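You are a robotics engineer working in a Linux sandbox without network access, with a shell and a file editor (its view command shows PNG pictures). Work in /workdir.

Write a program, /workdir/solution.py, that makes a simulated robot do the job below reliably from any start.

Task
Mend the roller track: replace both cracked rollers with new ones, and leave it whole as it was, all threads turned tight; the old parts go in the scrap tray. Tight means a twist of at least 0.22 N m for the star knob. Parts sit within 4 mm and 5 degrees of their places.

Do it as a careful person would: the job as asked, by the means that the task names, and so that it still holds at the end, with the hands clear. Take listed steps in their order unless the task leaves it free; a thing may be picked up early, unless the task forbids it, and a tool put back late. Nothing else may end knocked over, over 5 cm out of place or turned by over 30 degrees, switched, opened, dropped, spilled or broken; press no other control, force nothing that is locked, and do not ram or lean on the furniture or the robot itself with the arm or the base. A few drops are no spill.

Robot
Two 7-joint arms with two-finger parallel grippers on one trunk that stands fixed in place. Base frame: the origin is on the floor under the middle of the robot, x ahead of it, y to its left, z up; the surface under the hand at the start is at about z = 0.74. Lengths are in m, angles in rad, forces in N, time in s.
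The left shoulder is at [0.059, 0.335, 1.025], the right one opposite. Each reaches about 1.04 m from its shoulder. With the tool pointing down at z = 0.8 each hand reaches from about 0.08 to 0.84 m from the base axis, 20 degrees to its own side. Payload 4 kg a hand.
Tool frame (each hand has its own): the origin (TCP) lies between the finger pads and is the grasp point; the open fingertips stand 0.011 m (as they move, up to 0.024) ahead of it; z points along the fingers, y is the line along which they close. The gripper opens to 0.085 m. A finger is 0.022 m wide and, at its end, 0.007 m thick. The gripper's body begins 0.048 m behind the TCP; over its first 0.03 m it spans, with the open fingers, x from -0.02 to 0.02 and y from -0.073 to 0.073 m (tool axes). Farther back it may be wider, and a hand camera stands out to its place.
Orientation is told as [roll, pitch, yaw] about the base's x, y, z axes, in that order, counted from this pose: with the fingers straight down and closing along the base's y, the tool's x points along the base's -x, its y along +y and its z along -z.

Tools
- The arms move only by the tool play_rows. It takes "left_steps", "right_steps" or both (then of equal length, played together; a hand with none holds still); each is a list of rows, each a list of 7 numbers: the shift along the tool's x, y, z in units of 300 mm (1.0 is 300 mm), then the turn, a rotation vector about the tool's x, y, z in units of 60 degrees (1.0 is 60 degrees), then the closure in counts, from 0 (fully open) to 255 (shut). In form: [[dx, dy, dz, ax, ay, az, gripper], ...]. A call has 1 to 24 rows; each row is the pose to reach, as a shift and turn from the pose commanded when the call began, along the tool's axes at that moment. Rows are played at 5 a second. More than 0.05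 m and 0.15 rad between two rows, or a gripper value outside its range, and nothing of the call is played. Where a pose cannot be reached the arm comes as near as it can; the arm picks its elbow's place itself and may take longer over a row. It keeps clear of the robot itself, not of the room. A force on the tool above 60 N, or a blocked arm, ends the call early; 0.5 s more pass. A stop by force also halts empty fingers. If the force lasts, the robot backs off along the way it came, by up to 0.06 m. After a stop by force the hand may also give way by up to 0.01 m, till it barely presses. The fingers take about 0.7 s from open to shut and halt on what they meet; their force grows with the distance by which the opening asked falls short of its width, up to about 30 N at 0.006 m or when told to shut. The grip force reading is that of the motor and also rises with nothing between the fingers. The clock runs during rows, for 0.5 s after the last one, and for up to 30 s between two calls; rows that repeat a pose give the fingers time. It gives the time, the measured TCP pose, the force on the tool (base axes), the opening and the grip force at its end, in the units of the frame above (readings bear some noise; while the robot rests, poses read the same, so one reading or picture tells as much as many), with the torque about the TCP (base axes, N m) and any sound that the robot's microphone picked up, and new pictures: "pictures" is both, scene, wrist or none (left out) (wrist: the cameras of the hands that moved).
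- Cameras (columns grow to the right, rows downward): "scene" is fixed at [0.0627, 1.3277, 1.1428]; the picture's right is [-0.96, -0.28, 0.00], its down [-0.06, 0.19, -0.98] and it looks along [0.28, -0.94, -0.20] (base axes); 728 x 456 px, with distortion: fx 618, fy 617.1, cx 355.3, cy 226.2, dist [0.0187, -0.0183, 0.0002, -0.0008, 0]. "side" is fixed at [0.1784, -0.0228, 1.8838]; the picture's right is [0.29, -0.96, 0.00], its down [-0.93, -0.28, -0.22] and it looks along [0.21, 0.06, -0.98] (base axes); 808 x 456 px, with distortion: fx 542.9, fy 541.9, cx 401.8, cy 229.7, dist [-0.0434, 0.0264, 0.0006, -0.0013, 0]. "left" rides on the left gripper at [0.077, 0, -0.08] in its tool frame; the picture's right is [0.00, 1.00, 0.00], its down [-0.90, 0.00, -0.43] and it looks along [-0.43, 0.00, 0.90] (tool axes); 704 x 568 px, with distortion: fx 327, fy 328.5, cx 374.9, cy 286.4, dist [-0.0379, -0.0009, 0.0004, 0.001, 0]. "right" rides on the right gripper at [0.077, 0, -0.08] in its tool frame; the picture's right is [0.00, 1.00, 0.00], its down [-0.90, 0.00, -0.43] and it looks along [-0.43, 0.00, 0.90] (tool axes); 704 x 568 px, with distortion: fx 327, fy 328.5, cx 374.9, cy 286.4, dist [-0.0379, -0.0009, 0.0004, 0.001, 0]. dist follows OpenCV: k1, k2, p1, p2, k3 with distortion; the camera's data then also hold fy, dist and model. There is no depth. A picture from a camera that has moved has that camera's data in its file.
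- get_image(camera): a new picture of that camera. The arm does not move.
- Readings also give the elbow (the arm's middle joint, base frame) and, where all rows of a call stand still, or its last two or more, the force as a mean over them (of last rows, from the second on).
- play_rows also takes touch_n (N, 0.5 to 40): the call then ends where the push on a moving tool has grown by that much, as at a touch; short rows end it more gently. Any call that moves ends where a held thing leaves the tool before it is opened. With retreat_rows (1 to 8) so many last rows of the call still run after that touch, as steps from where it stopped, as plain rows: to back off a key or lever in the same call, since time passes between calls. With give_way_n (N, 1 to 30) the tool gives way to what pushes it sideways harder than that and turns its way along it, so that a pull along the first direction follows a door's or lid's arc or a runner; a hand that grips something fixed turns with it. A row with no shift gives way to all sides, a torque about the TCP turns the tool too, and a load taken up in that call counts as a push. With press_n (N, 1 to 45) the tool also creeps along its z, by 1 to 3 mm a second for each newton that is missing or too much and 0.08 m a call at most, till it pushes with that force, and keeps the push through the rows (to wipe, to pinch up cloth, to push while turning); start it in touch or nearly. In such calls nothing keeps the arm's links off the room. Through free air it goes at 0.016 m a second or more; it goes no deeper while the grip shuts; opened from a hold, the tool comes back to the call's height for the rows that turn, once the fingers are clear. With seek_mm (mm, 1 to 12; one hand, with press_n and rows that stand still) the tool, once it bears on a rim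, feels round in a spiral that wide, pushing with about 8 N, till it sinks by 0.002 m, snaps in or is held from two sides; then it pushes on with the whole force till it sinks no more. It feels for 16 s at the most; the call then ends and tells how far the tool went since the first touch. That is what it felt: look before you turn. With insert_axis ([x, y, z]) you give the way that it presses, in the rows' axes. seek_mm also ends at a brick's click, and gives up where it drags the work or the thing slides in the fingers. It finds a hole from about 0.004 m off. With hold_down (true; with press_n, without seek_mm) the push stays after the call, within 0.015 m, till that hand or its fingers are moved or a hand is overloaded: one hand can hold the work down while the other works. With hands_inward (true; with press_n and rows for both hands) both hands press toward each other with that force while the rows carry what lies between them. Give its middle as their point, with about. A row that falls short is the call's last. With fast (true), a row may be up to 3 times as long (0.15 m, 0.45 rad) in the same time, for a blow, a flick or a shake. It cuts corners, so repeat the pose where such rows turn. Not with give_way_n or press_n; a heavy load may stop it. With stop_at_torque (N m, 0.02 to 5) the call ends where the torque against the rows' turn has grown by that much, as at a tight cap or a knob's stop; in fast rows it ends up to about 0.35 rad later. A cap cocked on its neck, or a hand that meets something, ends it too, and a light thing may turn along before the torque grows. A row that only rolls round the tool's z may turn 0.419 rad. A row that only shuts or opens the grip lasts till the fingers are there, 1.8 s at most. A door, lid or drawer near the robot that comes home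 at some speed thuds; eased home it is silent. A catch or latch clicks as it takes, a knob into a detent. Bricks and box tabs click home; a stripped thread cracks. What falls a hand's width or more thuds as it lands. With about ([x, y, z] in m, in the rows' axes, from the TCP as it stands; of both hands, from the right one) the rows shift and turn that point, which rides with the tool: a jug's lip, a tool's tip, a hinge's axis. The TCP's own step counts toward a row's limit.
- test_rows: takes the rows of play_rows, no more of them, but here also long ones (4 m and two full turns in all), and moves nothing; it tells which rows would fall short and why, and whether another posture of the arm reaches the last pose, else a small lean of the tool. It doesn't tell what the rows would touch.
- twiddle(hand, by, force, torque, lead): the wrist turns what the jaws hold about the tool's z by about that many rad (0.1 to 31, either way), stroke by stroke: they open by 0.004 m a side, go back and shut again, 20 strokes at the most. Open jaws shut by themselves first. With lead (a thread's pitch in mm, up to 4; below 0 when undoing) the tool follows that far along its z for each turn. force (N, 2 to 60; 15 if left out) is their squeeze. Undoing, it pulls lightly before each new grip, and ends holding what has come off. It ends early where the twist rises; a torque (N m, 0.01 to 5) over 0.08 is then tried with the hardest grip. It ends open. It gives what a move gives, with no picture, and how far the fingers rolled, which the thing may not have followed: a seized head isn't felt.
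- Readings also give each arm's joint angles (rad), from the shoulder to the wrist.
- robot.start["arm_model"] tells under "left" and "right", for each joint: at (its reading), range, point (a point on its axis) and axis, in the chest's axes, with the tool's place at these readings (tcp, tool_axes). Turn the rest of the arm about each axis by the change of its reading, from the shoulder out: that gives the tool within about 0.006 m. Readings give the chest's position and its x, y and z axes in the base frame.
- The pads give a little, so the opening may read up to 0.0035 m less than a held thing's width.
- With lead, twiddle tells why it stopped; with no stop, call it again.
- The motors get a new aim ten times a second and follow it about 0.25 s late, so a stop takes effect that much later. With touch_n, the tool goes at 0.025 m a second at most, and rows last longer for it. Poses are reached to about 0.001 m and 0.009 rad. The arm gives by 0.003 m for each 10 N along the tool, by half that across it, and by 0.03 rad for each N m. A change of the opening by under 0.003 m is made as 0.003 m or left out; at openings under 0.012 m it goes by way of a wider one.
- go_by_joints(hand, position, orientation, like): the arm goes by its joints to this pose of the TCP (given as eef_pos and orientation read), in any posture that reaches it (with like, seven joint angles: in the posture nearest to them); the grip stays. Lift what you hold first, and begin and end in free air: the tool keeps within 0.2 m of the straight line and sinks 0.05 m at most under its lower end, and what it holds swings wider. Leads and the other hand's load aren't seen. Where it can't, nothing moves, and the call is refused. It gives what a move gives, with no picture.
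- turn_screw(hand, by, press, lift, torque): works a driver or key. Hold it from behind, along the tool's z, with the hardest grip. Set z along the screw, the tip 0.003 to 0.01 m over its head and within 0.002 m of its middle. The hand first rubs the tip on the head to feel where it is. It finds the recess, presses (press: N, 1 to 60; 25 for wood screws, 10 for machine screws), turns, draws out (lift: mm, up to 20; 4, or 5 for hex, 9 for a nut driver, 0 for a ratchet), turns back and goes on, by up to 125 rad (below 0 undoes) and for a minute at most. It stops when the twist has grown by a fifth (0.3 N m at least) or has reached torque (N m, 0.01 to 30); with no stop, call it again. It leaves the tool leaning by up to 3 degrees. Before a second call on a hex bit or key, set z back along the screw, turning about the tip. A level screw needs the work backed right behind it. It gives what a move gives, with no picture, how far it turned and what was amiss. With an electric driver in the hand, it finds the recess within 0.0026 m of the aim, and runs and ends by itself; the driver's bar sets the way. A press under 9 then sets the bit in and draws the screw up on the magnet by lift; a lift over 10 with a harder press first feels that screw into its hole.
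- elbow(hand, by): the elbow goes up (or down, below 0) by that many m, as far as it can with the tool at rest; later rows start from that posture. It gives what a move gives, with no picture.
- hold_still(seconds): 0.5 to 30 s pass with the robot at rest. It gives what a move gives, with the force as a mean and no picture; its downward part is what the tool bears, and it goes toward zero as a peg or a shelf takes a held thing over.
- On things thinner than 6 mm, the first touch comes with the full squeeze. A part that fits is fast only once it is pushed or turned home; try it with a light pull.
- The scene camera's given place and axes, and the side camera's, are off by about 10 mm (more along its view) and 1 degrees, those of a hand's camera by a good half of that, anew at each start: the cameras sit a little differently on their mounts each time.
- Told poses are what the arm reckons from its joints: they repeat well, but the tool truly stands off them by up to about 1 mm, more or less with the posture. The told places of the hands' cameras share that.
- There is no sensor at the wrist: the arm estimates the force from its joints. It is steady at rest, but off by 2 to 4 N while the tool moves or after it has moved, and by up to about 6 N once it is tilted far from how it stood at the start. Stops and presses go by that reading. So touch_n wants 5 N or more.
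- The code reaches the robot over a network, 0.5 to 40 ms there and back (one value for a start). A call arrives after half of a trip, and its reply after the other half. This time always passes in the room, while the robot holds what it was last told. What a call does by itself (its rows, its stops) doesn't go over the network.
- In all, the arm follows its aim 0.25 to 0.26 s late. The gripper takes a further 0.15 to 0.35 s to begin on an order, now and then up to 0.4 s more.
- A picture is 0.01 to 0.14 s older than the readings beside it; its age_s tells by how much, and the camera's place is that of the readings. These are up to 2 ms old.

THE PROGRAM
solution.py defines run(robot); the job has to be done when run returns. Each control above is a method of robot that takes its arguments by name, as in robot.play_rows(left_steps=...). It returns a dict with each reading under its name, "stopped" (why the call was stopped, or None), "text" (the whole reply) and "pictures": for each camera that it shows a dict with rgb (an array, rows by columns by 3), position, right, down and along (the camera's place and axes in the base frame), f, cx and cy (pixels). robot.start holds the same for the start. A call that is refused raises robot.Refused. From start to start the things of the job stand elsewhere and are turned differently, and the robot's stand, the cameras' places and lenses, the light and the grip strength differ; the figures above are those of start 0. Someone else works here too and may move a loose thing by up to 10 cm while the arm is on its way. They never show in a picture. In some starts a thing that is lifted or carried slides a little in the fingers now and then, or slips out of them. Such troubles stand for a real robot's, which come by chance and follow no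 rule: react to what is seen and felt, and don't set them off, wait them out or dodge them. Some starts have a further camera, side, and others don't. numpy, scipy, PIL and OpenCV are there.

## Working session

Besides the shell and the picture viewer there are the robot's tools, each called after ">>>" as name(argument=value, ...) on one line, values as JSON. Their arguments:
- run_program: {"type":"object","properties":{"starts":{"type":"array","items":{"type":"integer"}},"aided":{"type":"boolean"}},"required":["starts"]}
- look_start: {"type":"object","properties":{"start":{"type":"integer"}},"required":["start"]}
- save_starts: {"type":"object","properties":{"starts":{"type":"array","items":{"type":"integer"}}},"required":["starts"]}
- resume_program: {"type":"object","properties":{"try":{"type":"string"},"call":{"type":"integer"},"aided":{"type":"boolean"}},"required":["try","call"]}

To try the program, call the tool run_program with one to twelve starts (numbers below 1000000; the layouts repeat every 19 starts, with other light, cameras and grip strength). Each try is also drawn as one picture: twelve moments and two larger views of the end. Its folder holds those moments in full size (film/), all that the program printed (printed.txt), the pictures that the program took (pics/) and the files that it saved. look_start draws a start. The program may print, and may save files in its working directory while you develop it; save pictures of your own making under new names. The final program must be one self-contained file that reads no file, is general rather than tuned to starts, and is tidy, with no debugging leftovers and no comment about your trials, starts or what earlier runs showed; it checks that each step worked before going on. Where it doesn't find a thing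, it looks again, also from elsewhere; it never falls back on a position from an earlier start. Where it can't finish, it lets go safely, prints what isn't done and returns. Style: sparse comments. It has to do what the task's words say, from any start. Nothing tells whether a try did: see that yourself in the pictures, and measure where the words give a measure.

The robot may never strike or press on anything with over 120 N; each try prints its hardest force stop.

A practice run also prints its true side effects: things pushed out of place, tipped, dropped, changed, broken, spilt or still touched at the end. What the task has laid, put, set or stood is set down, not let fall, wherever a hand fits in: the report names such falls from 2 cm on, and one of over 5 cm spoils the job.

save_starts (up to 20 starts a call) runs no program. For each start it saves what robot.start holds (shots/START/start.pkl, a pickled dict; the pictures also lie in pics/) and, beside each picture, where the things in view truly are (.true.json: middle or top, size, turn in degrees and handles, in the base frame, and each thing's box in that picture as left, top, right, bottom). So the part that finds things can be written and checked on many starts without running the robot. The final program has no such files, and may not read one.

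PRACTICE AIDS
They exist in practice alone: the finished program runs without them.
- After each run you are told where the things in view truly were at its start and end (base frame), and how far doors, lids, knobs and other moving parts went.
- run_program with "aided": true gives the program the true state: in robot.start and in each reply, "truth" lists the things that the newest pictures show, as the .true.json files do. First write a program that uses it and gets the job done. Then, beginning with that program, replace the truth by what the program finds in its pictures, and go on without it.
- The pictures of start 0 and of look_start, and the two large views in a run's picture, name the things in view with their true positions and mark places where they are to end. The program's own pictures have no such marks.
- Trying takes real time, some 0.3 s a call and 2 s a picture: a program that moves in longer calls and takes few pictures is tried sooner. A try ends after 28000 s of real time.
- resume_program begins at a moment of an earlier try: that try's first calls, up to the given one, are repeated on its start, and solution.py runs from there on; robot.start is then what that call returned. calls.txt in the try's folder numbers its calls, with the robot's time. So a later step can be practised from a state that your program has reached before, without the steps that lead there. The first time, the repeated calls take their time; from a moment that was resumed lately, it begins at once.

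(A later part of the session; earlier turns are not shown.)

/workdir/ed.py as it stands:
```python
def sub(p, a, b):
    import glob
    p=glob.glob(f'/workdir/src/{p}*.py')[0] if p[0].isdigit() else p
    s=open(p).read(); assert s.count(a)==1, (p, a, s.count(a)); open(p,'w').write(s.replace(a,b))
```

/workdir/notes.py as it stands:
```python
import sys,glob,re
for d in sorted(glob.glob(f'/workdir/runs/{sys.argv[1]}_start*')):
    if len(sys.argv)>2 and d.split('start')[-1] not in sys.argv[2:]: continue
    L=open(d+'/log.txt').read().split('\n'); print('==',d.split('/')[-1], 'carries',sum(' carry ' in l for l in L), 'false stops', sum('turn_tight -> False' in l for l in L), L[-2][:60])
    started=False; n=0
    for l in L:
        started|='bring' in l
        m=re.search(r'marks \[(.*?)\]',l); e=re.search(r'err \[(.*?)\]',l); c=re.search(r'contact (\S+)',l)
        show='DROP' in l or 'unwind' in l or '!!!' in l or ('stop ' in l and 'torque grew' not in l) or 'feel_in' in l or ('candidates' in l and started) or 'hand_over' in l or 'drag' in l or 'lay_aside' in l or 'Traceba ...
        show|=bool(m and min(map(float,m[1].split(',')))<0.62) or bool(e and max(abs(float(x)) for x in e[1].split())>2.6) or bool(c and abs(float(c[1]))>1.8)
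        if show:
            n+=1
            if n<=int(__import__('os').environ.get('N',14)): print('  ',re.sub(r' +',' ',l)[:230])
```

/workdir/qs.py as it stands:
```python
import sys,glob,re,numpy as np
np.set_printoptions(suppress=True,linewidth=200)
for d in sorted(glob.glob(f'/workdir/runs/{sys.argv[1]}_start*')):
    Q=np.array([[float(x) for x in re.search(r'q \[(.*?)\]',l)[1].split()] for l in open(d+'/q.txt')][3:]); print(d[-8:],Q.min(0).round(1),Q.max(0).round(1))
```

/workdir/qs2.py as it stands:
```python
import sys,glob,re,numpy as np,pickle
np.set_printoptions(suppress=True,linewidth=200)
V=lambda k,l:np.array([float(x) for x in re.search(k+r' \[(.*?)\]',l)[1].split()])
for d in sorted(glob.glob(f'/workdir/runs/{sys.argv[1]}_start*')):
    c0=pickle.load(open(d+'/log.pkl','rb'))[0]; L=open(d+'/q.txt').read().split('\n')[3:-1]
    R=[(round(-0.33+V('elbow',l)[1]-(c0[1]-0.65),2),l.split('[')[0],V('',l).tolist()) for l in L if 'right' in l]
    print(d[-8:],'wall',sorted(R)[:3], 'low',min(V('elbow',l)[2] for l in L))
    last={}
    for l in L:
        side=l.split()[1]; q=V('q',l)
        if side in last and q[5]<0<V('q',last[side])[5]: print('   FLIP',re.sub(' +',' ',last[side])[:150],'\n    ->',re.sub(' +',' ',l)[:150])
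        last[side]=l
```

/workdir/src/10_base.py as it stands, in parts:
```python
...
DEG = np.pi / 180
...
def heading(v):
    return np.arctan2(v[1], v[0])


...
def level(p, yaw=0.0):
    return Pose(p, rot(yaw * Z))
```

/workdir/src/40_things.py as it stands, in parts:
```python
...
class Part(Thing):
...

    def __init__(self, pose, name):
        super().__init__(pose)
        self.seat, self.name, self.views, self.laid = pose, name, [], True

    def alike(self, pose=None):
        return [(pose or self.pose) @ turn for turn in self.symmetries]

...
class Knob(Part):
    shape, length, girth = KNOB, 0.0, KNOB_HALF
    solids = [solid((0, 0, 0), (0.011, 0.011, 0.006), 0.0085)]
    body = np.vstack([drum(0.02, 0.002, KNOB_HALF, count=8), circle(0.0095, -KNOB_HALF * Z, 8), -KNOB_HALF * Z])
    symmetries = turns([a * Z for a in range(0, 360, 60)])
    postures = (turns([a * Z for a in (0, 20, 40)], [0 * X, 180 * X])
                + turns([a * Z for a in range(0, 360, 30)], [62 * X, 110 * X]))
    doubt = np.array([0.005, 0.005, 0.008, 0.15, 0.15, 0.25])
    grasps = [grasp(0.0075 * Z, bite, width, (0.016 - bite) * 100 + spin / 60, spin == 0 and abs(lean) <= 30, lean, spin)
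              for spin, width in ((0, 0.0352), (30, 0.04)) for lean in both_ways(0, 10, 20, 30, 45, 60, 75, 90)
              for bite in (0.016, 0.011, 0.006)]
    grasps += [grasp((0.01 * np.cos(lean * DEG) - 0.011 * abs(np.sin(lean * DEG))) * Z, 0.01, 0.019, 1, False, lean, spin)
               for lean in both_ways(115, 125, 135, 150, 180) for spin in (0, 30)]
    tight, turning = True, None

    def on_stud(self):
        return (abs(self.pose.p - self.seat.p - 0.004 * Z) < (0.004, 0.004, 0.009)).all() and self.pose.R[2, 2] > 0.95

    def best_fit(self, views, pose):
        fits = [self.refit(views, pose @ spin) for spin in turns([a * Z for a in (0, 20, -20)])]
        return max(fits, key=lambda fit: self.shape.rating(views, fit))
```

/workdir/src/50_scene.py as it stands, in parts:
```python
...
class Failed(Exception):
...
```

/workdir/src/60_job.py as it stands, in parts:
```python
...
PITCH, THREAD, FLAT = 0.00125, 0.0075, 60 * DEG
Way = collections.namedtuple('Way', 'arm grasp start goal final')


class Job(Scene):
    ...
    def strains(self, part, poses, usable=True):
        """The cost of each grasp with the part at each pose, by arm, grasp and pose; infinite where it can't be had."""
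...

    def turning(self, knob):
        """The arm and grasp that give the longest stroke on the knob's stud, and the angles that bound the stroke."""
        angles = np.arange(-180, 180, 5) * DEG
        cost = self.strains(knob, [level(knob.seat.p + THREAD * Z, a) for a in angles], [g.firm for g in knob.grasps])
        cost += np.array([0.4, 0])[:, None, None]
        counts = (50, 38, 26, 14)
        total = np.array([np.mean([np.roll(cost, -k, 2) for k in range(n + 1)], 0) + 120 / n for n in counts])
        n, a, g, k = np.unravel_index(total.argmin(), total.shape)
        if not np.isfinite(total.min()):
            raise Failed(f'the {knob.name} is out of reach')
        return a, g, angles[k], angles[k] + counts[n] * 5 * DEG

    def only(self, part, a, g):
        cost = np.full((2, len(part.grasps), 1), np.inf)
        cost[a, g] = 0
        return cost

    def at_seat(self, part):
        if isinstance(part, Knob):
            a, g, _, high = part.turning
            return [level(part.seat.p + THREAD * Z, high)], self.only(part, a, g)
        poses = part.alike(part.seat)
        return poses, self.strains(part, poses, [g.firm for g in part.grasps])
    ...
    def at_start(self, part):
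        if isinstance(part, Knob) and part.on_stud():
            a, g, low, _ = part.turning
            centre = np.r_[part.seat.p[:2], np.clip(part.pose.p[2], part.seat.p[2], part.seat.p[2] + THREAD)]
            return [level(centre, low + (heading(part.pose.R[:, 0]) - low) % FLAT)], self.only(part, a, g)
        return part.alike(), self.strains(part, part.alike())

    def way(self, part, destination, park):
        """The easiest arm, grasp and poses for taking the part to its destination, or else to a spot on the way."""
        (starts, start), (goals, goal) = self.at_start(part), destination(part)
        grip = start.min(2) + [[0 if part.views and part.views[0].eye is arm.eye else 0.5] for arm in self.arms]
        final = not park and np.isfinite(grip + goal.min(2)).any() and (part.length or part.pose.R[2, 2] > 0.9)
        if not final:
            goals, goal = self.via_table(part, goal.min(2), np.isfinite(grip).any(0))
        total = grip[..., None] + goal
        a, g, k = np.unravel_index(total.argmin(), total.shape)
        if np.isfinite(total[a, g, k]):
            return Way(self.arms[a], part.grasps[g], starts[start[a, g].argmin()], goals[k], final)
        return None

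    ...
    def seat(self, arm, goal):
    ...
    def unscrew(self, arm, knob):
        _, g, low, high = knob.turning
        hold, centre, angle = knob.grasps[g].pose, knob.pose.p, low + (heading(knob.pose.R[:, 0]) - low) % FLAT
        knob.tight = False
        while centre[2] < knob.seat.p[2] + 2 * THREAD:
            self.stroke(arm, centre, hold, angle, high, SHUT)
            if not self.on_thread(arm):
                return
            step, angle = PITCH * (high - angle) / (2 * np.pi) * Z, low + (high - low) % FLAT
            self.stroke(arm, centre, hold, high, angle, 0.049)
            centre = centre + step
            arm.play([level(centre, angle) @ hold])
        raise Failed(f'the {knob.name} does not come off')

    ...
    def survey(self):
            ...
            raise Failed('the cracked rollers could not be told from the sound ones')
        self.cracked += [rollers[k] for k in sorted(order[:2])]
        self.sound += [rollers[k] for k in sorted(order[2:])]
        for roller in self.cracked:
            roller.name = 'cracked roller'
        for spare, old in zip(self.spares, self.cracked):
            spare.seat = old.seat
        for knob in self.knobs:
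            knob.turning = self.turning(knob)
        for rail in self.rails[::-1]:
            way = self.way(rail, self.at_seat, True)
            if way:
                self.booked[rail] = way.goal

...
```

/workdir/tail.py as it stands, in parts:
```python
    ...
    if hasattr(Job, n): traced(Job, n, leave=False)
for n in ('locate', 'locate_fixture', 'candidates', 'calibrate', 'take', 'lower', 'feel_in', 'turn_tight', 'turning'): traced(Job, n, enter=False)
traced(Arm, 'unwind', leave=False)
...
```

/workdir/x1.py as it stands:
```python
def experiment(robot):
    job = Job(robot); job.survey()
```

```bash
cd /workdir && sed -n '/^ *1232/,$p' runs/024_start101/log.txt | cut -c1-230 | sed 's/  */ /g' | head -90; python3 qs2.py 024; python3 qs.py 017
```

```text
 1232 located <star knob [ 6 -479 19] yaw 118.4 tilt 90.3> marks [0.43, 0.63] err [0.8 1. 1.4] true yaw -60.0 tilt 90 picture 142
 1232 carry <star knob [ 6 -479 19] yaw 118.4 tilt 90.3> right w 0.04 off [-8. -5. 2.] lean 30/60 to [ 0. -0.48 0.01] final False
 1251 held 0.0412 err [1.4 1.1 1.6] true yaw -60.0 tilt 90
 1258 stop right route star knob out of reach at [-0.002 -0.479 0.076] w 0.0407 post [ 0.37 0.95 -3.07] q [ 0.59 1.09 1.47 2.17 -1.53 0.97 -3.07]
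 1260 stop right route star knob out of reach at [-0.002 -0.48 0.082] w 0.0407 post [ 0.36 1.01 -3.06] q [ 0.6 1.12 1.53 2.17 -1.54 1.03 -3.06]
 1261 unwind
 1263 stop right unwind out of reach at [-0.002 -0.48 0.087] w 0.0407 post [ 0.36 1.05 -3.06] q [ 0.61 1.14 1.56 2.17 -1.54 1.07 -3.06]
 1290 contact -1.5 hold [-6.5 0.1 17.3] off [ 0.8 0.4 -1.5]
 1302 located <star knob [ 6 -480 15] yaw 59.8 tilt 0.5> marks [0.87, 0.86] err [0.8 0.4 0.6] true yaw 0.0 tilt 0 picture 146
 1302 carry <star knob [ 6 -480 15] yaw 59.8 tilt 0.5> right w 0.0352 off [ 0. 0. -8.] lean 1/0 to [-0.1 0. 0.1] final True
 1317 held 0.0357 err [0.7 0.3 0.7] true yaw 0.0 tilt 0
 1338 contact -0.3 hold [ 0.3 -0.1 13.8] off [-0.4 0.3 -0.3]
 1455 stop right screw star knobstar knob stopped in row 21 (right hand): the torque grew by the amount asked; the commanded pose is at [-0.1 0. 0.107] w 0.0353 post [ 0.47 1.18 -2.07] q [ 0.08 0.94 -1.18 1.74 0.96
 1466 turn_tight -> True
 1480 located <star knob [-99 0 92] yaw -31.5 tilt 0.4> marks [0.84, 0.78] err [0.6 0.5 0.3] true yaw -152.0 tilt 0 picture 150
 1480 bring <star knob [-114 -500 15] yaw 90.0 tilt 0.5> 
 1488 located <star knob [-114 -500 15] yaw 89.9 tilt 0.9> marks [0.82, 0.83] err [0.7 0. 0.6] true yaw 30.0 tilt 0 picture 152
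 1488 carry <star knob [-114 -500 15] yaw 89.9 tilt 0.9> right w 0.0352 off [ 0. 0. -8.] lean 1/0 to [0.1 0. 0.1] final True
 1502 held 0.0353 err [0.4 0.1 0.8] true yaw 30.0 tilt 0
 1511 DROP star knob at [112 25 111] roll 0
 1517 !!! seat Retry it slipped out picture 153
 1528 candidates -> [(0.61, [177, 146, 18], 92)]
 1545 candidates -> [(0.6, [178, 146, 18], 88), (0.34, [139, 36, 65], 52), (0.32, [139, 91, 65], 52)]
 1545 located <star knob [178 146 20] yaw 163.9 tilt 88.9> marks [0.82, 0.66] err [ 0.6 -1.2 2. ] true yaw 164.0 tilt 90 picture 157
 1545 drag <star knob [178 146 20] yaw 163.9 tilt 88.9>
 1568 candidates -> [(0.56, [169, 144, 17], 63), (0.34, [137, 33, 63], 52)]
 1568 located <star knob [169 144 17] yaw 173.0 tilt 63.1> marks [0.67, 0.82] err [ 1.4 -0.9 0.9] true yaw 174.0 tilt 62 picture 159
 1568 drag <star knob [169 144 17] yaw 173.0 tilt 63.1>
 1590 candidates -> [(0.73, [165, 158, 18], 88), (0.32, [136, 93, 61], 52)]
 1590 located <star knob [165 158 20] yaw 169.2 tilt 88.0> marks [0.84, 0.56] err [-0.2 -0.8 1.9] true yaw 169.0 tilt 90 picture 161
 1590 drag <star knob [165 158 20] yaw 169.2 tilt 88.0>
 1611 candidates -> [(0.85, [145, 181, 18], 88), (0.32, [136, 57, 62], 52), (0.32, [139, 78, 65], 52), (0.31, [107, 135, 17], 123)]
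 1611 located <star knob [145 181 20] yaw 168.1 tilt 88.4> marks [0.78, 0.68] err [ 0.1 -1.1 1.9] true yaw 168.0 tilt 90 picture 163
 1611 drag <star knob [145 181 20] yaw 168.1 tilt 88.4>
 1634 candidates -> [(0.42, [135, 209, 19], 120)]
 1644 candidates -> [(0.86, [133, 212, 18], 89)]
 1644 located <star knob [133 212 20] yaw 166.9 tilt 88.5> marks [0.58, 0.73] err [-0.1 -0.8 1.9] true yaw 167.0 tilt 90 picture 167
 1644 carry <star knob [133 212 20] yaw 166.9 tilt 88.5> left w 0.04 off [-4. -3. 4.] lean 29/60 to [0.12 0.48 0.01] final False
 1665 held 0.0407 err [ 0.1 -0.8 1.3] true yaw 167.0 tilt 90
 1682 contact 1.0 hold [-4.2 0.1 19.6] off [ 0.2 -0.4 0.9]
 1693 located <star knob [127 478 15] yaw 89.5 tilt 1.6> marks [0.83, 0.85] err [1.8 0.3 0.8] true yaw -30.0 tilt 0 picture 171
 1693 carry <star knob [127 478 15] yaw 89.5 tilt 1.6> left w 0.0352 off [ 0. 0. -8.] lean 2/0 to [0.12 0.48 0.01] final False
 1709 held 0.0357 err [1.6 0.2 0.8] true yaw -30.0 tilt 0
 1720 contact 0.6 hold [ 0.4 0.1 14.5] off [ 0.8 -0.3 0.6]
 1729 located <star knob [126 480 15] yaw 149.6 tilt 1.7> marks [0.81, 0.85] err [ 2. -0.1 0.8] true yaw -30.0 tilt 0 picture 175
 1729 carry <star knob [126 480 15] yaw 149.6 tilt 1.7> left w 0.0352 off [ 0. 0. -8.] lean 2/0 to [0.12 0.48 0.01] final False
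 1744 held 0.0357 err [ 1.9 -0. 0.8] true yaw -30.0 tilt 0
 1756 contact 0.7 hold [ 0.9 0.2 17.2] off [-0.2 0.3 0.7]
 1765 located <star knob [124 481 15] yaw 149.8 tilt 1.0> marks [0.85, 0.86] err [ 1.5 -0.2 0.7] true yaw -30.0 tilt 0 picture 179
 1765 carry <star knob [124 481 15] yaw 149.8 tilt 1.0> left w 0.0352 off [ 0. 0. -8.] lean 1/0 to [0.12 0.48 0.01] final False
 1780 held 0.0353 err [ 1.5 -0.1 0.8] true yaw -30.0 tilt 0
 1788 contact 0.3 hold [ 0.5 0.1 13.6] off [-0.1 -0.6 0.3]
 1797 located <star knob [125 480 15] yaw 149.4 tilt 1.4> marks [0.81, 0.85] err [ 1.3 -0.1 0.7] true yaw -30.0 tilt 0 picture 183
 1797 carry <star knob [125 480 15] yaw 149.4 tilt 1.4> left w 0.0352 off [ 0. 0. -8.] lean 1/0 to [0.12 0.48 0.01] final False
 1812 held 0.0357 err [ 1.1 -0.1 0.8] true yaw -30.0 tilt 0
 1824 contact 0.3 hold [ 1. 0.2 14.2] off [ 0.4 -0. 0.4]
 1833 located <star knob [126 480 15] yaw 150.4 tilt 0.6> marks [0.85, 0.86] err [ 1.6 -0. 0.6] true yaw -30.0 tilt 0 picture 187
 1833 carry <star knob [126 480 15] yaw 150.4 tilt 0.6> left w 0.0352 off [ 0. 0. -8.] lean 1/0 to [0.12 0.48 0.01] final False
 1849 held 0.0353 err [ 1.4 -0. 0.6] true yaw -30.0 tilt 0
 1861 contact 0.3 hold [ 0.5 0.1 13.6] off [-0.2 -0.2 0.3]
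 1870 located <star knob [125 480 15] yaw 150.1 tilt 0.8> marks [0.8, 0.85] err [1.8 0.1 0.6] true yaw -30.0 tilt 0 picture 191
 1870 carry <star knob [125 480 15] yaw 150.1 tilt 0.8> left w 0.0352 off [ 0. 0. -8.] lean 1/0 to [0.12 0.48 0.01] final False
 1886 held 0.0357 err [1.7 0.1 0.7] true yaw -30.0 tilt 0
 1898 contact 0.4 hold [ 0.8 0.1 14.7] off [-0.2 0.3 0.4]
 1907 located <star knob [125 481 15] yaw 149.8 tilt 2.0> marks [0.81, 0.86] err [ 1.8 -0.4 0.8] true yaw -30.0 tilt 0 picture 195
 1907 carry <star knob [125 481 15] yaw 149.8 tilt 2.0> left w 0.0352 off [ 0. 0. -8.] lean 2/0 to [0.12 0.48 0.01] final False
 1922 held 0.0357 err [ 1.6 -0.3 0.9] true yaw -30.0 tilt 0
 1934 contact 0.5 hold [ 0.8 0.2 14. ] off [-0.3 0.2 0.5]
 1943 located <star knob [125 480 15] yaw 149.6 tilt 1.9> marks [0.86, 0.86] err [1.9 0.2 0.8] true yaw -30.0 tilt 0 picture 199
 1943 carry <star knob [125 480 15] yaw 149.6 tilt 1.9> left w 0.0352 off [ 0. 0. -8.] lean 2/0 to [0.12 0.48 0.01] final False
 1958 held 0.0357 err [1.9 0.1 0.9] true yaw -30.0 tilt 0
 1970 contact 0.4 hold [ 0.7 0.1 14. ] off [-0.3 0.2 0.4]
 1979 located <star knob [125 480 15] yaw 150.1 tilt 1.0> marks [0.84, 0.85] err [2. 0.1 0.7] true yaw -30.0 tilt 0 picture 203
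 1979 carry <star knob [125 480 15] yaw 150.1 tilt 1.0> left w 0.0352 off [ 0. 0. -8.] lean 1/0 to [0.12 0.48 0.01] final False
 1994 held 0.0357 err [1.8 0.1 0.7] true yaw -30.0 tilt 0
 2006 contact 0.5 hold [-0.1 0.2 14.6] off [0.3 0.2 0.5]
 2015 located <star knob [125 481 15] yaw 149.5 tilt 1.7> marks [0.85, 0.85] err [ 2.4 -0.2 0.8] true yaw -30.0 tilt 0 picture 207
 2015 carry <star knob [125 481 15] yaw 149.5 tilt 1.7> left w 0.0352 off [ 0. 0. -8.] lean 2/0 to [0.12 0.48 0.01] final False
 2031 held 0.0353 err [ 2.2 -0.3 0.8] true yaw -30.0 tilt 0
 2042 contact 0.7 hold [ 0.8 0.1 14. ] off [ 0.1 -0.7 0.7]
 2052 located <star knob [125 480 15] yaw 149.2 tilt 1.9> marks [0.85, 0.85] err [ 1.4 -0.4 0.8] true yaw -30.0 tilt 0 picture 211
 2052 carry <star knob [125 480 15] yaw 149.2 tilt 1.9> left w 0.0352 off [ 0. 0. -8.] lean 2/0 to [0.12 0.48 0.01] final False
 2068 held 0.0357 err [ 1.2 -0.4 0.8] true yaw -30.0 tilt 0
 2080 contact 0.3 hold [ 0.4 0.1 13.8] off [-0.2 -0.7 0.3]
 2089 located <star knob [125 480 15] yaw 150.4 tilt 0.5> marks [0.85, 0.87] err [ 1.7 -0.2 0.6] true yaw -30.0 tilt 0 picture 215
 2089 carry <star knob [125 480 15] yaw 150.4 tilt 0.5> left w 0.0352 off [ 0. 0. -8.] lean 1/0 to [0.12 0.48 0.01] final False
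 2104 held 0.0357 err [ 1.6 -0.1 0.7] true yaw -30.0 tilt 0
 2116 contact 0.5 hold [-0.4 0.2 13.9] off [ 0. -0.1 0.5]
 2125 located <star knob [125 480 15] yaw 149.9 tilt 2.5> marks [0.76, 0.85] err [1.9 0. 0.9] true yaw -30.0 tilt 0 picture 219
 2125 carry <star knob [125 480 15] yaw 149.9 tilt 2.5> left w 0.0352 off [ 0. 0. -8.] lean 2/0 to [0.12 0.48 0.01] final False
start100 wall [(np.float64(0.3), '234 right play route star knob ', [0.04, -0.2, 0.04]), (np.float64(0.34), '102 right play route  ', [-0.02, -0.42, 0.24]), (np.float64(0.34), '103 right play locate_fixture  ', [-0.02, -0.42, 0.24])] low 0.17
start101 wall [(np.float64(0.16), '1297 right play route  ', [0.05, -0.42, 0.11]), (np.float64(0.16), '256 right play route  ', [-0.14, -0.52, 0.11]), (np.float64(0.16), '257 right play locate star knob ', [-0.14, -0.52, 0.11])] low 0.04
   FLIP 831 right play lift rail [ 0.09 -0.44 0.04] q [-0.07 0.83 0.3 1.53 -0.3 0.82 0.48] elbow [ 0.31 -0.03 0.28] top [ 0.3 -0.07 0.29] 
    -> 837 right play route rail [-0.07 0. 0.15] q [ 1.53 0.77 0.29 2.29 -1.36 -0.92 1.63] elbow [0.02 0.29 0.3 ] top [0.07 0.28 0.31]
start102 wall [(np.float64(0.04), '1036 right play route star knob ', [0.22, -0.46, 0.04]), (np.float64(0.04), '1098 right play route star knob ', [0.23, -0.46, 0.04]), (np.float64(0.04), '1159 right play route star knob ', [0.23, -0.46, 0.04])] low -0.03
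   FLIP 945 right play lift star knob [ 0.25 -0.4 0.04] q [-0.01 0.94 0.3 1.26 -0.31 1. -0.66] elbow [ 0.34 -0.01 0.25] top [ 0.33 -0.05 0.25] 
    -> 960 right play route star knob [-0.09 0.01 0.13] q [ 1. 1.14 -1. 2.26 -1.57 -1.98 3.06] elbow [0.21 0.32 0.18] top [-0.03 0.3 0.3 ]
start103 wall [(np.float64(0.2), '1144 right play locate star knob ', [0.17, -0.54, 0.26]), (np.float64(0.2), '1144 right play route  ', [0.17, -0.54, 0.26]), (np.float64(0.22), '1136 right play route  ', [-0.07, -0.55, 0.26])] low 0.2
start105 wall [(np.float64(0.07), '940 right play route rail ', [0.02, -0.42, 0.08]), (np.float64(0.07), '941 right play route rail ', [0.02, -0.42, 0.08]), (np.float64(0.07), '942 right play route rail ', [0.02, -0.4, 0.1])] low 0.13
start108 wall [(np.float64(0.04), '244 right play route star knob ', [0.17, -0.2, 0.13]), (np.float64(0.04), '245 right play route star knob ', [0.17, -0.2, 0.13]), (np.float64(0.1), '581 right play route rail ', [-0.01, -0.28, 0.08])] low 0.12
_start21 wall [(np.float64(0.15), '335 right play locate star knob ', [0.17, -0.54, 0.26]), (np.float64(0.15), '335 right play route  ', [0.17, -0.54, 0.26]), (np.float64(0.21), '263 right play route  ', [0.18, -0.38, 0.26])] low 0.21
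_start22 wall [(np.float64(0.12), '413 right play route  ', [-0.08, -0.37, 0.11]), (np.float64(0.14), '398 right play route star knob ', [-0.12, -0.44, 0.04]), (np.float64(0.14), '399 right play lower star knob ', [-0.11, -0.44, 0.04])] low 0.04
   FLIP 504 left play carry rail [-0.13 0. 0.13] q [ 1.16 0.83 -0.21 2.32 1.83 1.27 -1.52] elbow [ 0.13 -0.28 0.28] top [ 0.08 -0.3 0.29] 
    -> 509 left play route rail [0.09 0.5 0.04] q [ 0.01 1.05 0.75 1.23 2.42 -1.12 -2.35] elbow [0.37 0. 0.21] top [0.32 0.11 0.24]Traceback (most recent call last):
  File "/workdir/qs.py", line 4, in <module>
    Q=np.array([[float(x) for x in re.search(r'q \[(.*?)\]',l)[1].split()] for l in open(d+'/q.txt')][3:]); print(d[-8:],Q.min(0).round(1),Q.max(0).round(1))
                                                                                    ~~~~^^^^^^^^^^^^
FileNotFoundError: [Errno 2] No such file or directory: '/workdir/runs/017_start16/q.txt'
```

```bash
cd /workdir && cp -r src src_bak1 && python3 - <<'E'
from ed import sub
# --- A: either arm may turn a knob
sub('60', """Way = collections.namedtuple('Way', 'arm grasp start goal final')
""", """Way = collections.namedtuple('Way', 'arm grasp start goal final')
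Stroke = collections.namedtuple('Stroke', 'cost grasp low high')
""")
sub('60', '''    def turning(self, knob):
        """The arm and grasp that give the longest stroke on the knob's stud, and the angles that bound the stroke."""
        angles = np.arange(-180, 180, 5) * DEG
        cost = self.strains(knob, [level(knob.seat.p + THREAD * Z, a) for a in angles], [g.firm for g in knob.grasps])
        cost += np.array([0.4, 0])[:, None, None]
        counts = (50, 38, 26, 14)
        total = np.array([np.mean([np.roll(cost, -k, 2) for k in range(n + 1)], 0) + 120 / n for n in counts])
        n, a, g, k = np.unravel_index(total.argmin(), total.shape)
        if not np.isfinite(total.min()):
            raise Failed(f'the {knob.name} is out of reach')
        return a, g, angles[k], angles[k] + counts[n] * 5 * DEG

    def only(self, part, a, g):
        cost = np.full((2, len(part.grasps), 1), np.inf)
        cost[a, g] = 0
        return cost

    def at_seat(self, part):
        if isinstance(part, Knob):
            a, g, _, high = part.turning
            return [level(part.seat.p + THREAD * Z, high)], self.only(part, a, g)
''', '''    def plan_strokes(self, knob):
        """For each arm the grasp that gives the longest stroke on the knob's stud, and the angles that bound it."""
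        angles, counts = np.arange(-180, 180, 5) * DEG, (50, 38, 26, 14)
        costs = self.strains(knob, [level(knob.seat.p + THREAD * Z, a) for a in angles], [g.firm for g in knob.grasps])
        for arm, cost in zip(self.arms, costs):
            total = np.array([np.mean([np.roll(cost, -k, 1) for k in range(n + 1)], 0) + 120 / n for n in counts])
            n, g, k = np.unravel_index(total.argmin(), total.shape)
            knob.strokes[arm] = Stroke(total.min() + 0.2 * arm.sign, g, angles[k], angles[k] + counts[n] * 5 * DEG)
        if not any(np.isfinite(stroke.cost) for stroke in knob.strokes.values()):
            raise Failed(f'the {knob.name} is out of reach')

    def at_stud(self, knob, pose_for):
        strokes, cost = list(knob.strokes.values()), np.full((2, len(knob.grasps), 2), np.inf)
        for a, stroke in enumerate(strokes):
            cost[a, stroke.grasp, a] = stroke.cost + 10 * (stroke > min(strokes)) - min(strokes).cost
        return [pose_for(stroke) for stroke in strokes], cost

    def at_seat(self, part):
        if isinstance(part, Knob):
            return self.at_stud(part, lambda stroke: level(part.seat.p + THREAD * Z, stroke.high))
''')
sub('60', '''            a, g, low, _ = part.turning
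            centre = np.r_[part.seat.p[:2], np.clip(part.pose.p[2], part.seat.p[2], part.seat.p[2] + THREAD)]
            return [level(centre, low + (heading(part.pose.R[:, 0]) - low) % FLAT)], self.only(part, a, g)
''', '''            centre = np.r_[part.seat.p[:2], np.clip(part.pose.p[2], part.seat.p[2], part.seat.p[2] + THREAD)]
            return self.at_stud(part, lambda stroke: level(centre, stroke.low + (heading(part.pose.R[:, 0]) - stroke.low) % FLAT))
''')
sub('60', '''        _, g, low, high = knob.turning
        hold, centre''', '''        _, g, low, high = knob.strokes[arm]
        hold, centre''')
sub('60', '''        _, g, low, high = knob.turning
        self.start_thread''', '''        _, g, low, high = knob.strokes[arm]
        self.start_thread''')
sub('60', "            knob.turning = self.turning(knob)\n", "            self.plan_strokes(knob)\n")
sub('60', "starts[start[a, g].argmin()]", "starts[start[a, g].argmin()]")
sub('40', """    tight, turning = True, None

""", """
    def __init__(self, pose, name):
        super().__init__(pose, name)
        self.tight, self.strokes = True, {}

""")
sub('tail.py', ", 'turn_tight', 'turning')", ", 'turn_tight')")
E
grep -n "turning" src/*.py tail.py t12.py x1.py; cat t12.py
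```

```text
t12.py:31:    for k in J.knobs: k.turning=J.turning(k)
t12.py:32:    print(s,[(k.turning[0].item(),round(norm(yaw_and_lean(k.grasps[k.turning[1]].pose)[1])/DEG),round((k.turning[3]-k.turning[2])/DEG)) for k in J.knobs])
exec(open('/workdir/dev.py').read())
from vis0 import things, trackc
class Fake:
    pass
def setup(s):
    r=Fake(); r.start=pickle.load(open(f'/workdir/shots/{s}/start.pkl','rb')); J=Job(r); c=np.r_[trackc(s),TABLE]
    for a in J.arms: a.set_frame(level(c))
    T=things(s); P=lambda t,z=None,off=90: level(np.r_[(t['centre']-c)[:2],t['centre'][2]-TABLE if z is None else z],(t['yaw']+off)*DEG)
    rollers=[Roller(k,'cracked') for k in ROLLER_SEATS]; J.rails=[Rail(k,'rail') for k in RAIL_SEATS]; J.knobs=[Knob(k,'knob') for k in KNOB_SEATS]
    J.tray.pose=level((0,-.31,0)); cr=Cradle(P([t for t in T if t['name']=='roller cradle'][0],0))
    J.spares=[Roller(P(t),'new') for t in T if t['name']=='roller' and t['centre'][2]<.775]
    J.cracked=[rollers[1],rollers[4]]
    for a,b in zip(J.spares,J.cracked): a.seat=b.seat
    J.things+=rollers+J.rails+J.knobs+[J.tray,cr]+J.spares
    return J
def desc(J,part,w):
    if not w: return 'NONE'
    lean=lambda p:round(norm(yaw_and_lean(p@w.grasp.pose)[1])/DEG)
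    return f"{w.arm.side[0]} off {(w.grasp.pose(fingertip(w.grasp.width)*Z)*1000).round()} lean {lean(w.start)}/{lean(w.goal)} to {w.goal.p.round(2)[:2]} {heading(w.goal.R[:,0])/DEG:.0f}{'F' if w.final else ''}"
def plot(J):
    im=np.full((190,330,3),90,np.uint8); f=lambda p:np.int32(np.c_[165-p[:,1]*250,130-p[:,0]*250]*8)
    cv2.fillConvexPoly(im,cv2.convexHull(f(box((.35,.625,0),(.135,.005,0)))),(170,170,170),shift=3)
    for t in J.things:
        for pose,half,r in t.obstacles(): cv2.fillConvexPoly(im,cv2.convexHull(f(pose(box(half+r)))),{Bench:(120,120,120),Tray:(200,30,30),Cradle:(150,140,90),Roller:(255,255,220),Rail:(40,70,220),Knob:(0,0,0)}[type(t)],shift=3)
    for a in J.arms: cv2.circle(im,tuple((f(a.shoulder[None])[0]//8).tolist()),int(.7*250),(0,255,0))
    return im
if __name__=='__main__':
  ims=[]
  for s in map(int,sys.argv[1:]):
    J=setup(s); t0=time.time()
    for k in J.knobs: k.turning=J.turning(k)
    print(s,[(k.turning[0].item(),round(norm(yaw_and_lean(k.grasps[k.turning[1]].pose)[1])/DEG),round((k.turning[3]-k.turning[2])/DEG)) for k in J.knobs])
    for r in J.rails[::-1]:
        w=J.way(r,J.at_seat,True)
        if w: J.booked[r]=w.goal
    out=[]
    for p in J.knobs[::-1]+J.rails[::-1]:
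        w=J.way(p,J.at_seat,True); out.append(desc(J,p,w)); J.booked.pop(p,None)
        if w: p.pose=w.goal
    ims.append(plot(J))
    for p,d in [(p,J.in_tray) for p in J.cracked]+[(p,J.at_seat) for p in J.spares+J.rails+J.knobs]:
        w=J.way(p,d,False); out.append(desc(J,p,w))
        if w: p.pose=w.goal
    if len(sys.argv)<6: print('\n'.join('    '+o for o in out),round(time.time()-t0,1))
    else: print('   ',''.join(o[0] for o in out),[o for o in out[4:] if not o.endswith('F') or 'lean 0/0' not in o])
  save(ims,5)
```

```bash
cd /workdir && N=40 python3 notes.py 024 108 102; grep -n "" runs/024_start108/log.txt | tail -30 | cut -c1-200
```

```text
== 024_start102 carries 26 false stops 0  1674  END 1480 s real
    241 DROP star knob at [ 183 -242 98] roll 0
    246 !!! carry Retry it slipped out picture 27
    256 candidates -> [(0.6, [193, -321, 15], 61)]
    266 candidates -> [(0.58, [193, -321, 15], 60), (0.41, [205, -328, 22], 116)]
    451 DROP rail at [129 -2 114] roll 0
    456 !!! carry Retry it slipped out picture 40
    466 candidates -> [(0.82, [156, -4, 13], 1), (0.37, [167, -74, 36], 80)]
    473 candidates -> [(0.83, [156, -4, 13], 1)]
    542 DROP cracked roller at [ 4 -156 85] roll 0
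    546 stop right seat cracked roller stopped in row 3 (right hand): the held thing left the tool; the commanded pose is now the at [ 0.005 -0.157 0.126] w 0.0 post [ 0.4 0.73 -0.33] q [ 0.59 0.4 0.21 2.02 -0.12 0.73 -0.3 ]
    546 !!! seat Retry it slipped out picture 53
    555 candidates -> [(0.87, [4, -156, 62], 3)]
    561 candidates -> [(0.84, [4, -156, 62], 3), (0.59, [13, -135, 19], 4)]
    596 candidates -> [(0.63, [13, -362, 19], 0)]
    596 located <cracked roller [ 13 -362 19] yaw 0.1 tilt 0.2> marks [0.52, 0.95] err [-0.3 -0.2 0. ] true yaw -90.0 tilt 88 picture 61
    684 DROP new roller at [ 0 -116 85] roll 0
    688 !!! seat Retry it slipped out picture 76
    702 candidates -> [(0.9, [2, -111, 63], 0), (0.51, [224, -224, 9], 2), (0.36, [-15, -130, 19], 2)]
    708 candidates -> [(0.48, [48, -114, 71], 0), (0.42, [11, -126, 22], 0)]
    713 candidates -> [(0.54, [3, -113, 69], 3), (0.31, [35, -126, 21], 1)]
    718 candidates -> [(0.86, [2, -111, 64], 0)]
    928 located <star knob [ 245 -399 15] yaw 120.7 tilt 1.6> marks [0.59, 0.9] err [-0.8 -0.7 0.8] true yaw -119.0 tilt 0 picture 116
    960 stop right route star knob out of reach at [-0.092 0.012 0.127] w 0.0351 post [ 0.32 2.01 -0.08] q [ 1. 1.14 -1. 2.26 -1.57 -1.98 3.06]
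    962 stop right route star knob out of reach at [-0.092 0.012 0.129] w 0.0351 post [ 0.32 2.07 -0.08] q [ 0.97 1.18 -1.07 2.25 -1.56 -2.05 3.06]
    963 unwind
    964 stop right unwind out of reach at [-0.093 0.01 0.138] w 0.0351 post [ 0.32 2.07 -0.08] q [ 0.98 1.16 -1.08 2.26 -1.58 -2.05 3.06]
    965 stop right route star knob out of reach at [-0.093 0.01 0.139] w 0.0351 post [ 0.32 2.07 -0.08] q [ 0.98 1.16 -1.08 2.26 -1.58 -2.05 3.06]
    966 !!! route Retry the hand did not get there picture 117
    966 lay_aside right
    1022 stop right route star knob out of reach at [ 0.011 -0.158 0.097] w 0.0355 post [ 0.4 2.07 -0.08] q [-0.25 1.66 -2.07 2.01 -1.71 -2.05 3.06]
    1024 stop right route star knob out of reach at [ 0.008 -0.155 0.114] w 0.0355 post [ 0.4 2.07 -0.08] q [-0.24 1.61 -2.09 2. -1.76 -2.05 3.06]
    1025 unwind
    1027 stop right unwind out of reach at [ 0.006 -0.154 0.183] w 0.0355 post [ 0.43 2.08 -0.09] q [-0.24 1.45 -2.15 1.92 -1.9 -2.06 3.06]
    1028 stop right route star knob out of reach at [ 0.004 -0.152 0.182] w 0.0355 post [ 0.42 2.08 -0.09] q [-0.23 1.45 -2.15 1.92 -1.9 -2.06 3.06]
    1029 !!! route Retry the hand did not get there picture 121
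    1029 lay_aside right
    1084 stop right route star knob out of reach at [ 0.012 -0.157 0.097] w 0.0355 post [ 0.4 2.07 -0.09] q [-0.25 1.65 -2.07 2.02 -1.71 -2.05 3.05]
    1086 stop right route star knob out of reach at [ 0.009 -0.155 0.115] w 0.0355 post [ 0.4 2.07 -0.09] q [-0.24 1.61 -2.09 2. -1.75 -2.05 3.06]
    1087 unwind
    1089 stop right unwind out of reach at [ 0.007 -0.154 0.183] w 0.0355 post [ 0.43 2.08 -0.08] q [-0.24 1.45 -2.15 1.91 -1.9 -2.06 3.06]
== 024_start108 carries 15 false stops 0   968  END 899 s real
    244 stop right route star knob stopped in row 5 (right hand): the arm was blocked (upper arm on something outside); the c at [ 0.167 -0.2 0.129] w 0.0353 post [0.58 0.82 0.65] q [-0.65 1.29 -1.07 1.34 -0.03 0.82 0.68]
    250 DROP star knob at [ 188 -257 116] roll 75
    255 !!! carry Retry it slipped out picture 27
    266 candidates -> [(0.7, [188, -265, 15], 2), (0.44, [136, -26, 70], 62), (0.41, [134, -112, 66], 59), (0.39, [136, -140, 69], 59)]
    276 candidates -> [(0.68, [188, -265, 15], 2)]
    407 DROP star knob at [-95 30 114] roll 0
    413 stop right carry star knob stopped in row 1 (right hand): the held thing left the tool; the commanded pose is now the at [-0.095 0.03 0.131] w 0.0 post [0.54 1. 1.95] q [ 0.71 0.68 -0.24 1.5 0.18 0.99 1.98]
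    414 !!! carry Retry it slipped out picture 34
    426 candidates -> [(0.85, [-97, 17, 92], 3), (0.32, [-104, 197, 24], 63)]
    436 candidates -> [(0.82, [-96, 17, 92], 0)]
    520 DROP rail at [127 498 72] roll 65
    581 DROP rail at [ -21 -274 75] roll 55
    586 !!! carry Retry it slipped out picture 51
    596 candidates -> [(0.97, [-31, -264, 49], 0)]
    602 candidates -> [(0.43, [-30, -260, 56], 4), (0.39, [26, -210, 21], 82), (0.39, [-16, -266, 27], 20)]
    874 DROP rail at [-104 -51 118] roll 65
    879 !!! seat Retry it slipped out picture 98
    890 candidates -> 
    896 candidates -> 
    903 candidates -> 
    911 candidates -> 
    922 candidates -> 
    929 candidates -> 
    938 candidates -> 
    949 candidates -> 
    957 candidates -> 
    965 candidates -> 
    965 !!! locate Failed the rail was not found picture 118
   Stopped: the rail was not found. Not done: put the rails back; turn the knobs tight.
80:  801      held 0.0291 err [ 0.1 -0.8 -0.1] true yaw 58.0 tilt 0
81:  812      contact 0.5 hold [-0.2  0.2 17. ] off [-0.1  0.   0.5]
82:  821    located <new roller [ 0 78 43] yaw 180.0 tilt 0.1> marks [0.95, 0.96] err [0.1 0.2 0.6] true yaw 90.0 tilt 0 picture 87
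83:  821  bring <roller [   0 -130   42] yaw 0.0 tilt 0.0>  
84:  826    located <roller [   0 -130   42] yaw 0.1 tilt 0.1> marks [0.93, 0.96] err [ 0.3 -0.  -0.2] true yaw -90.0 tilt 0 picture 89
85:  826  bring <roller [  0 -26  42] yaw 0.0 tilt 0.0>  
86:  832    located <roller [  0 -26  42] yaw -0.0 tilt 0.0> marks [0.97, 0.96] err [ 0.1 -0.2 -0.3] true yaw -90.0 tilt 0 picture 91
87:  832  bring <roller [ 0 26 42] yaw 0.0 tilt 0.0>  
88:  837    located <roller [ 0 26 42] yaw 0.1 tilt 0.0> marks [0.96, 0.95] err [ 0.2 -0.3  0.3] true yaw -90.0 tilt 0 picture 93
89:  837  bring <roller [  0 130  42] yaw 0.0 tilt 0.0>  
90:  842    located <roller [  0 130  42] yaw -0.0 tilt 0.0> marks [0.88, 0.97] err [ 0.1  0.1 -0. ] true yaw -90.0 tilt 0 picture 95
91:  842  bring <rail [  66 -500   14] yaw 0.1 tilt 0.5>  
92:  852    located <rail [  66 -500   13] yaw 0.1 tilt 0.7> marks [0.97, 0.94] err [-0.3  0.9  0.4] true yaw -180.0 tilt 0 picture 97
93:  852    carry <rail [  66 -500   13] yaw 0.1 tilt 0.7> right w 0.021 off [ 0.  0. -9.] lean 1/0 to [-0.1   0.    0.06] final True
94:  867      held 0.0207 err [-0.4  0.9  0.4] true yaw -180.0 tilt 0
95:  874      DROP rail at [-104  -51  118] roll 65
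96:  879      !!! seat Retry it slipped out picture 98
97:  890    candidates -> 
98:  896    candidates -> 
99:  903    candidates -> 
100:  911    candidates -> 
101:  922    candidates -> 
102:  929    candidates -> 
103:  938    candidates -> 
104:  949    candidates -> 
105:  957    candidates -> 
106:  965    candidates -> 
107:  965    !!! locate Failed the rail was not found picture 118
108:Stopped: the rail was not found. Not done: put the rails back; turn the knobs tight.
109:  968  END 899 s real
```

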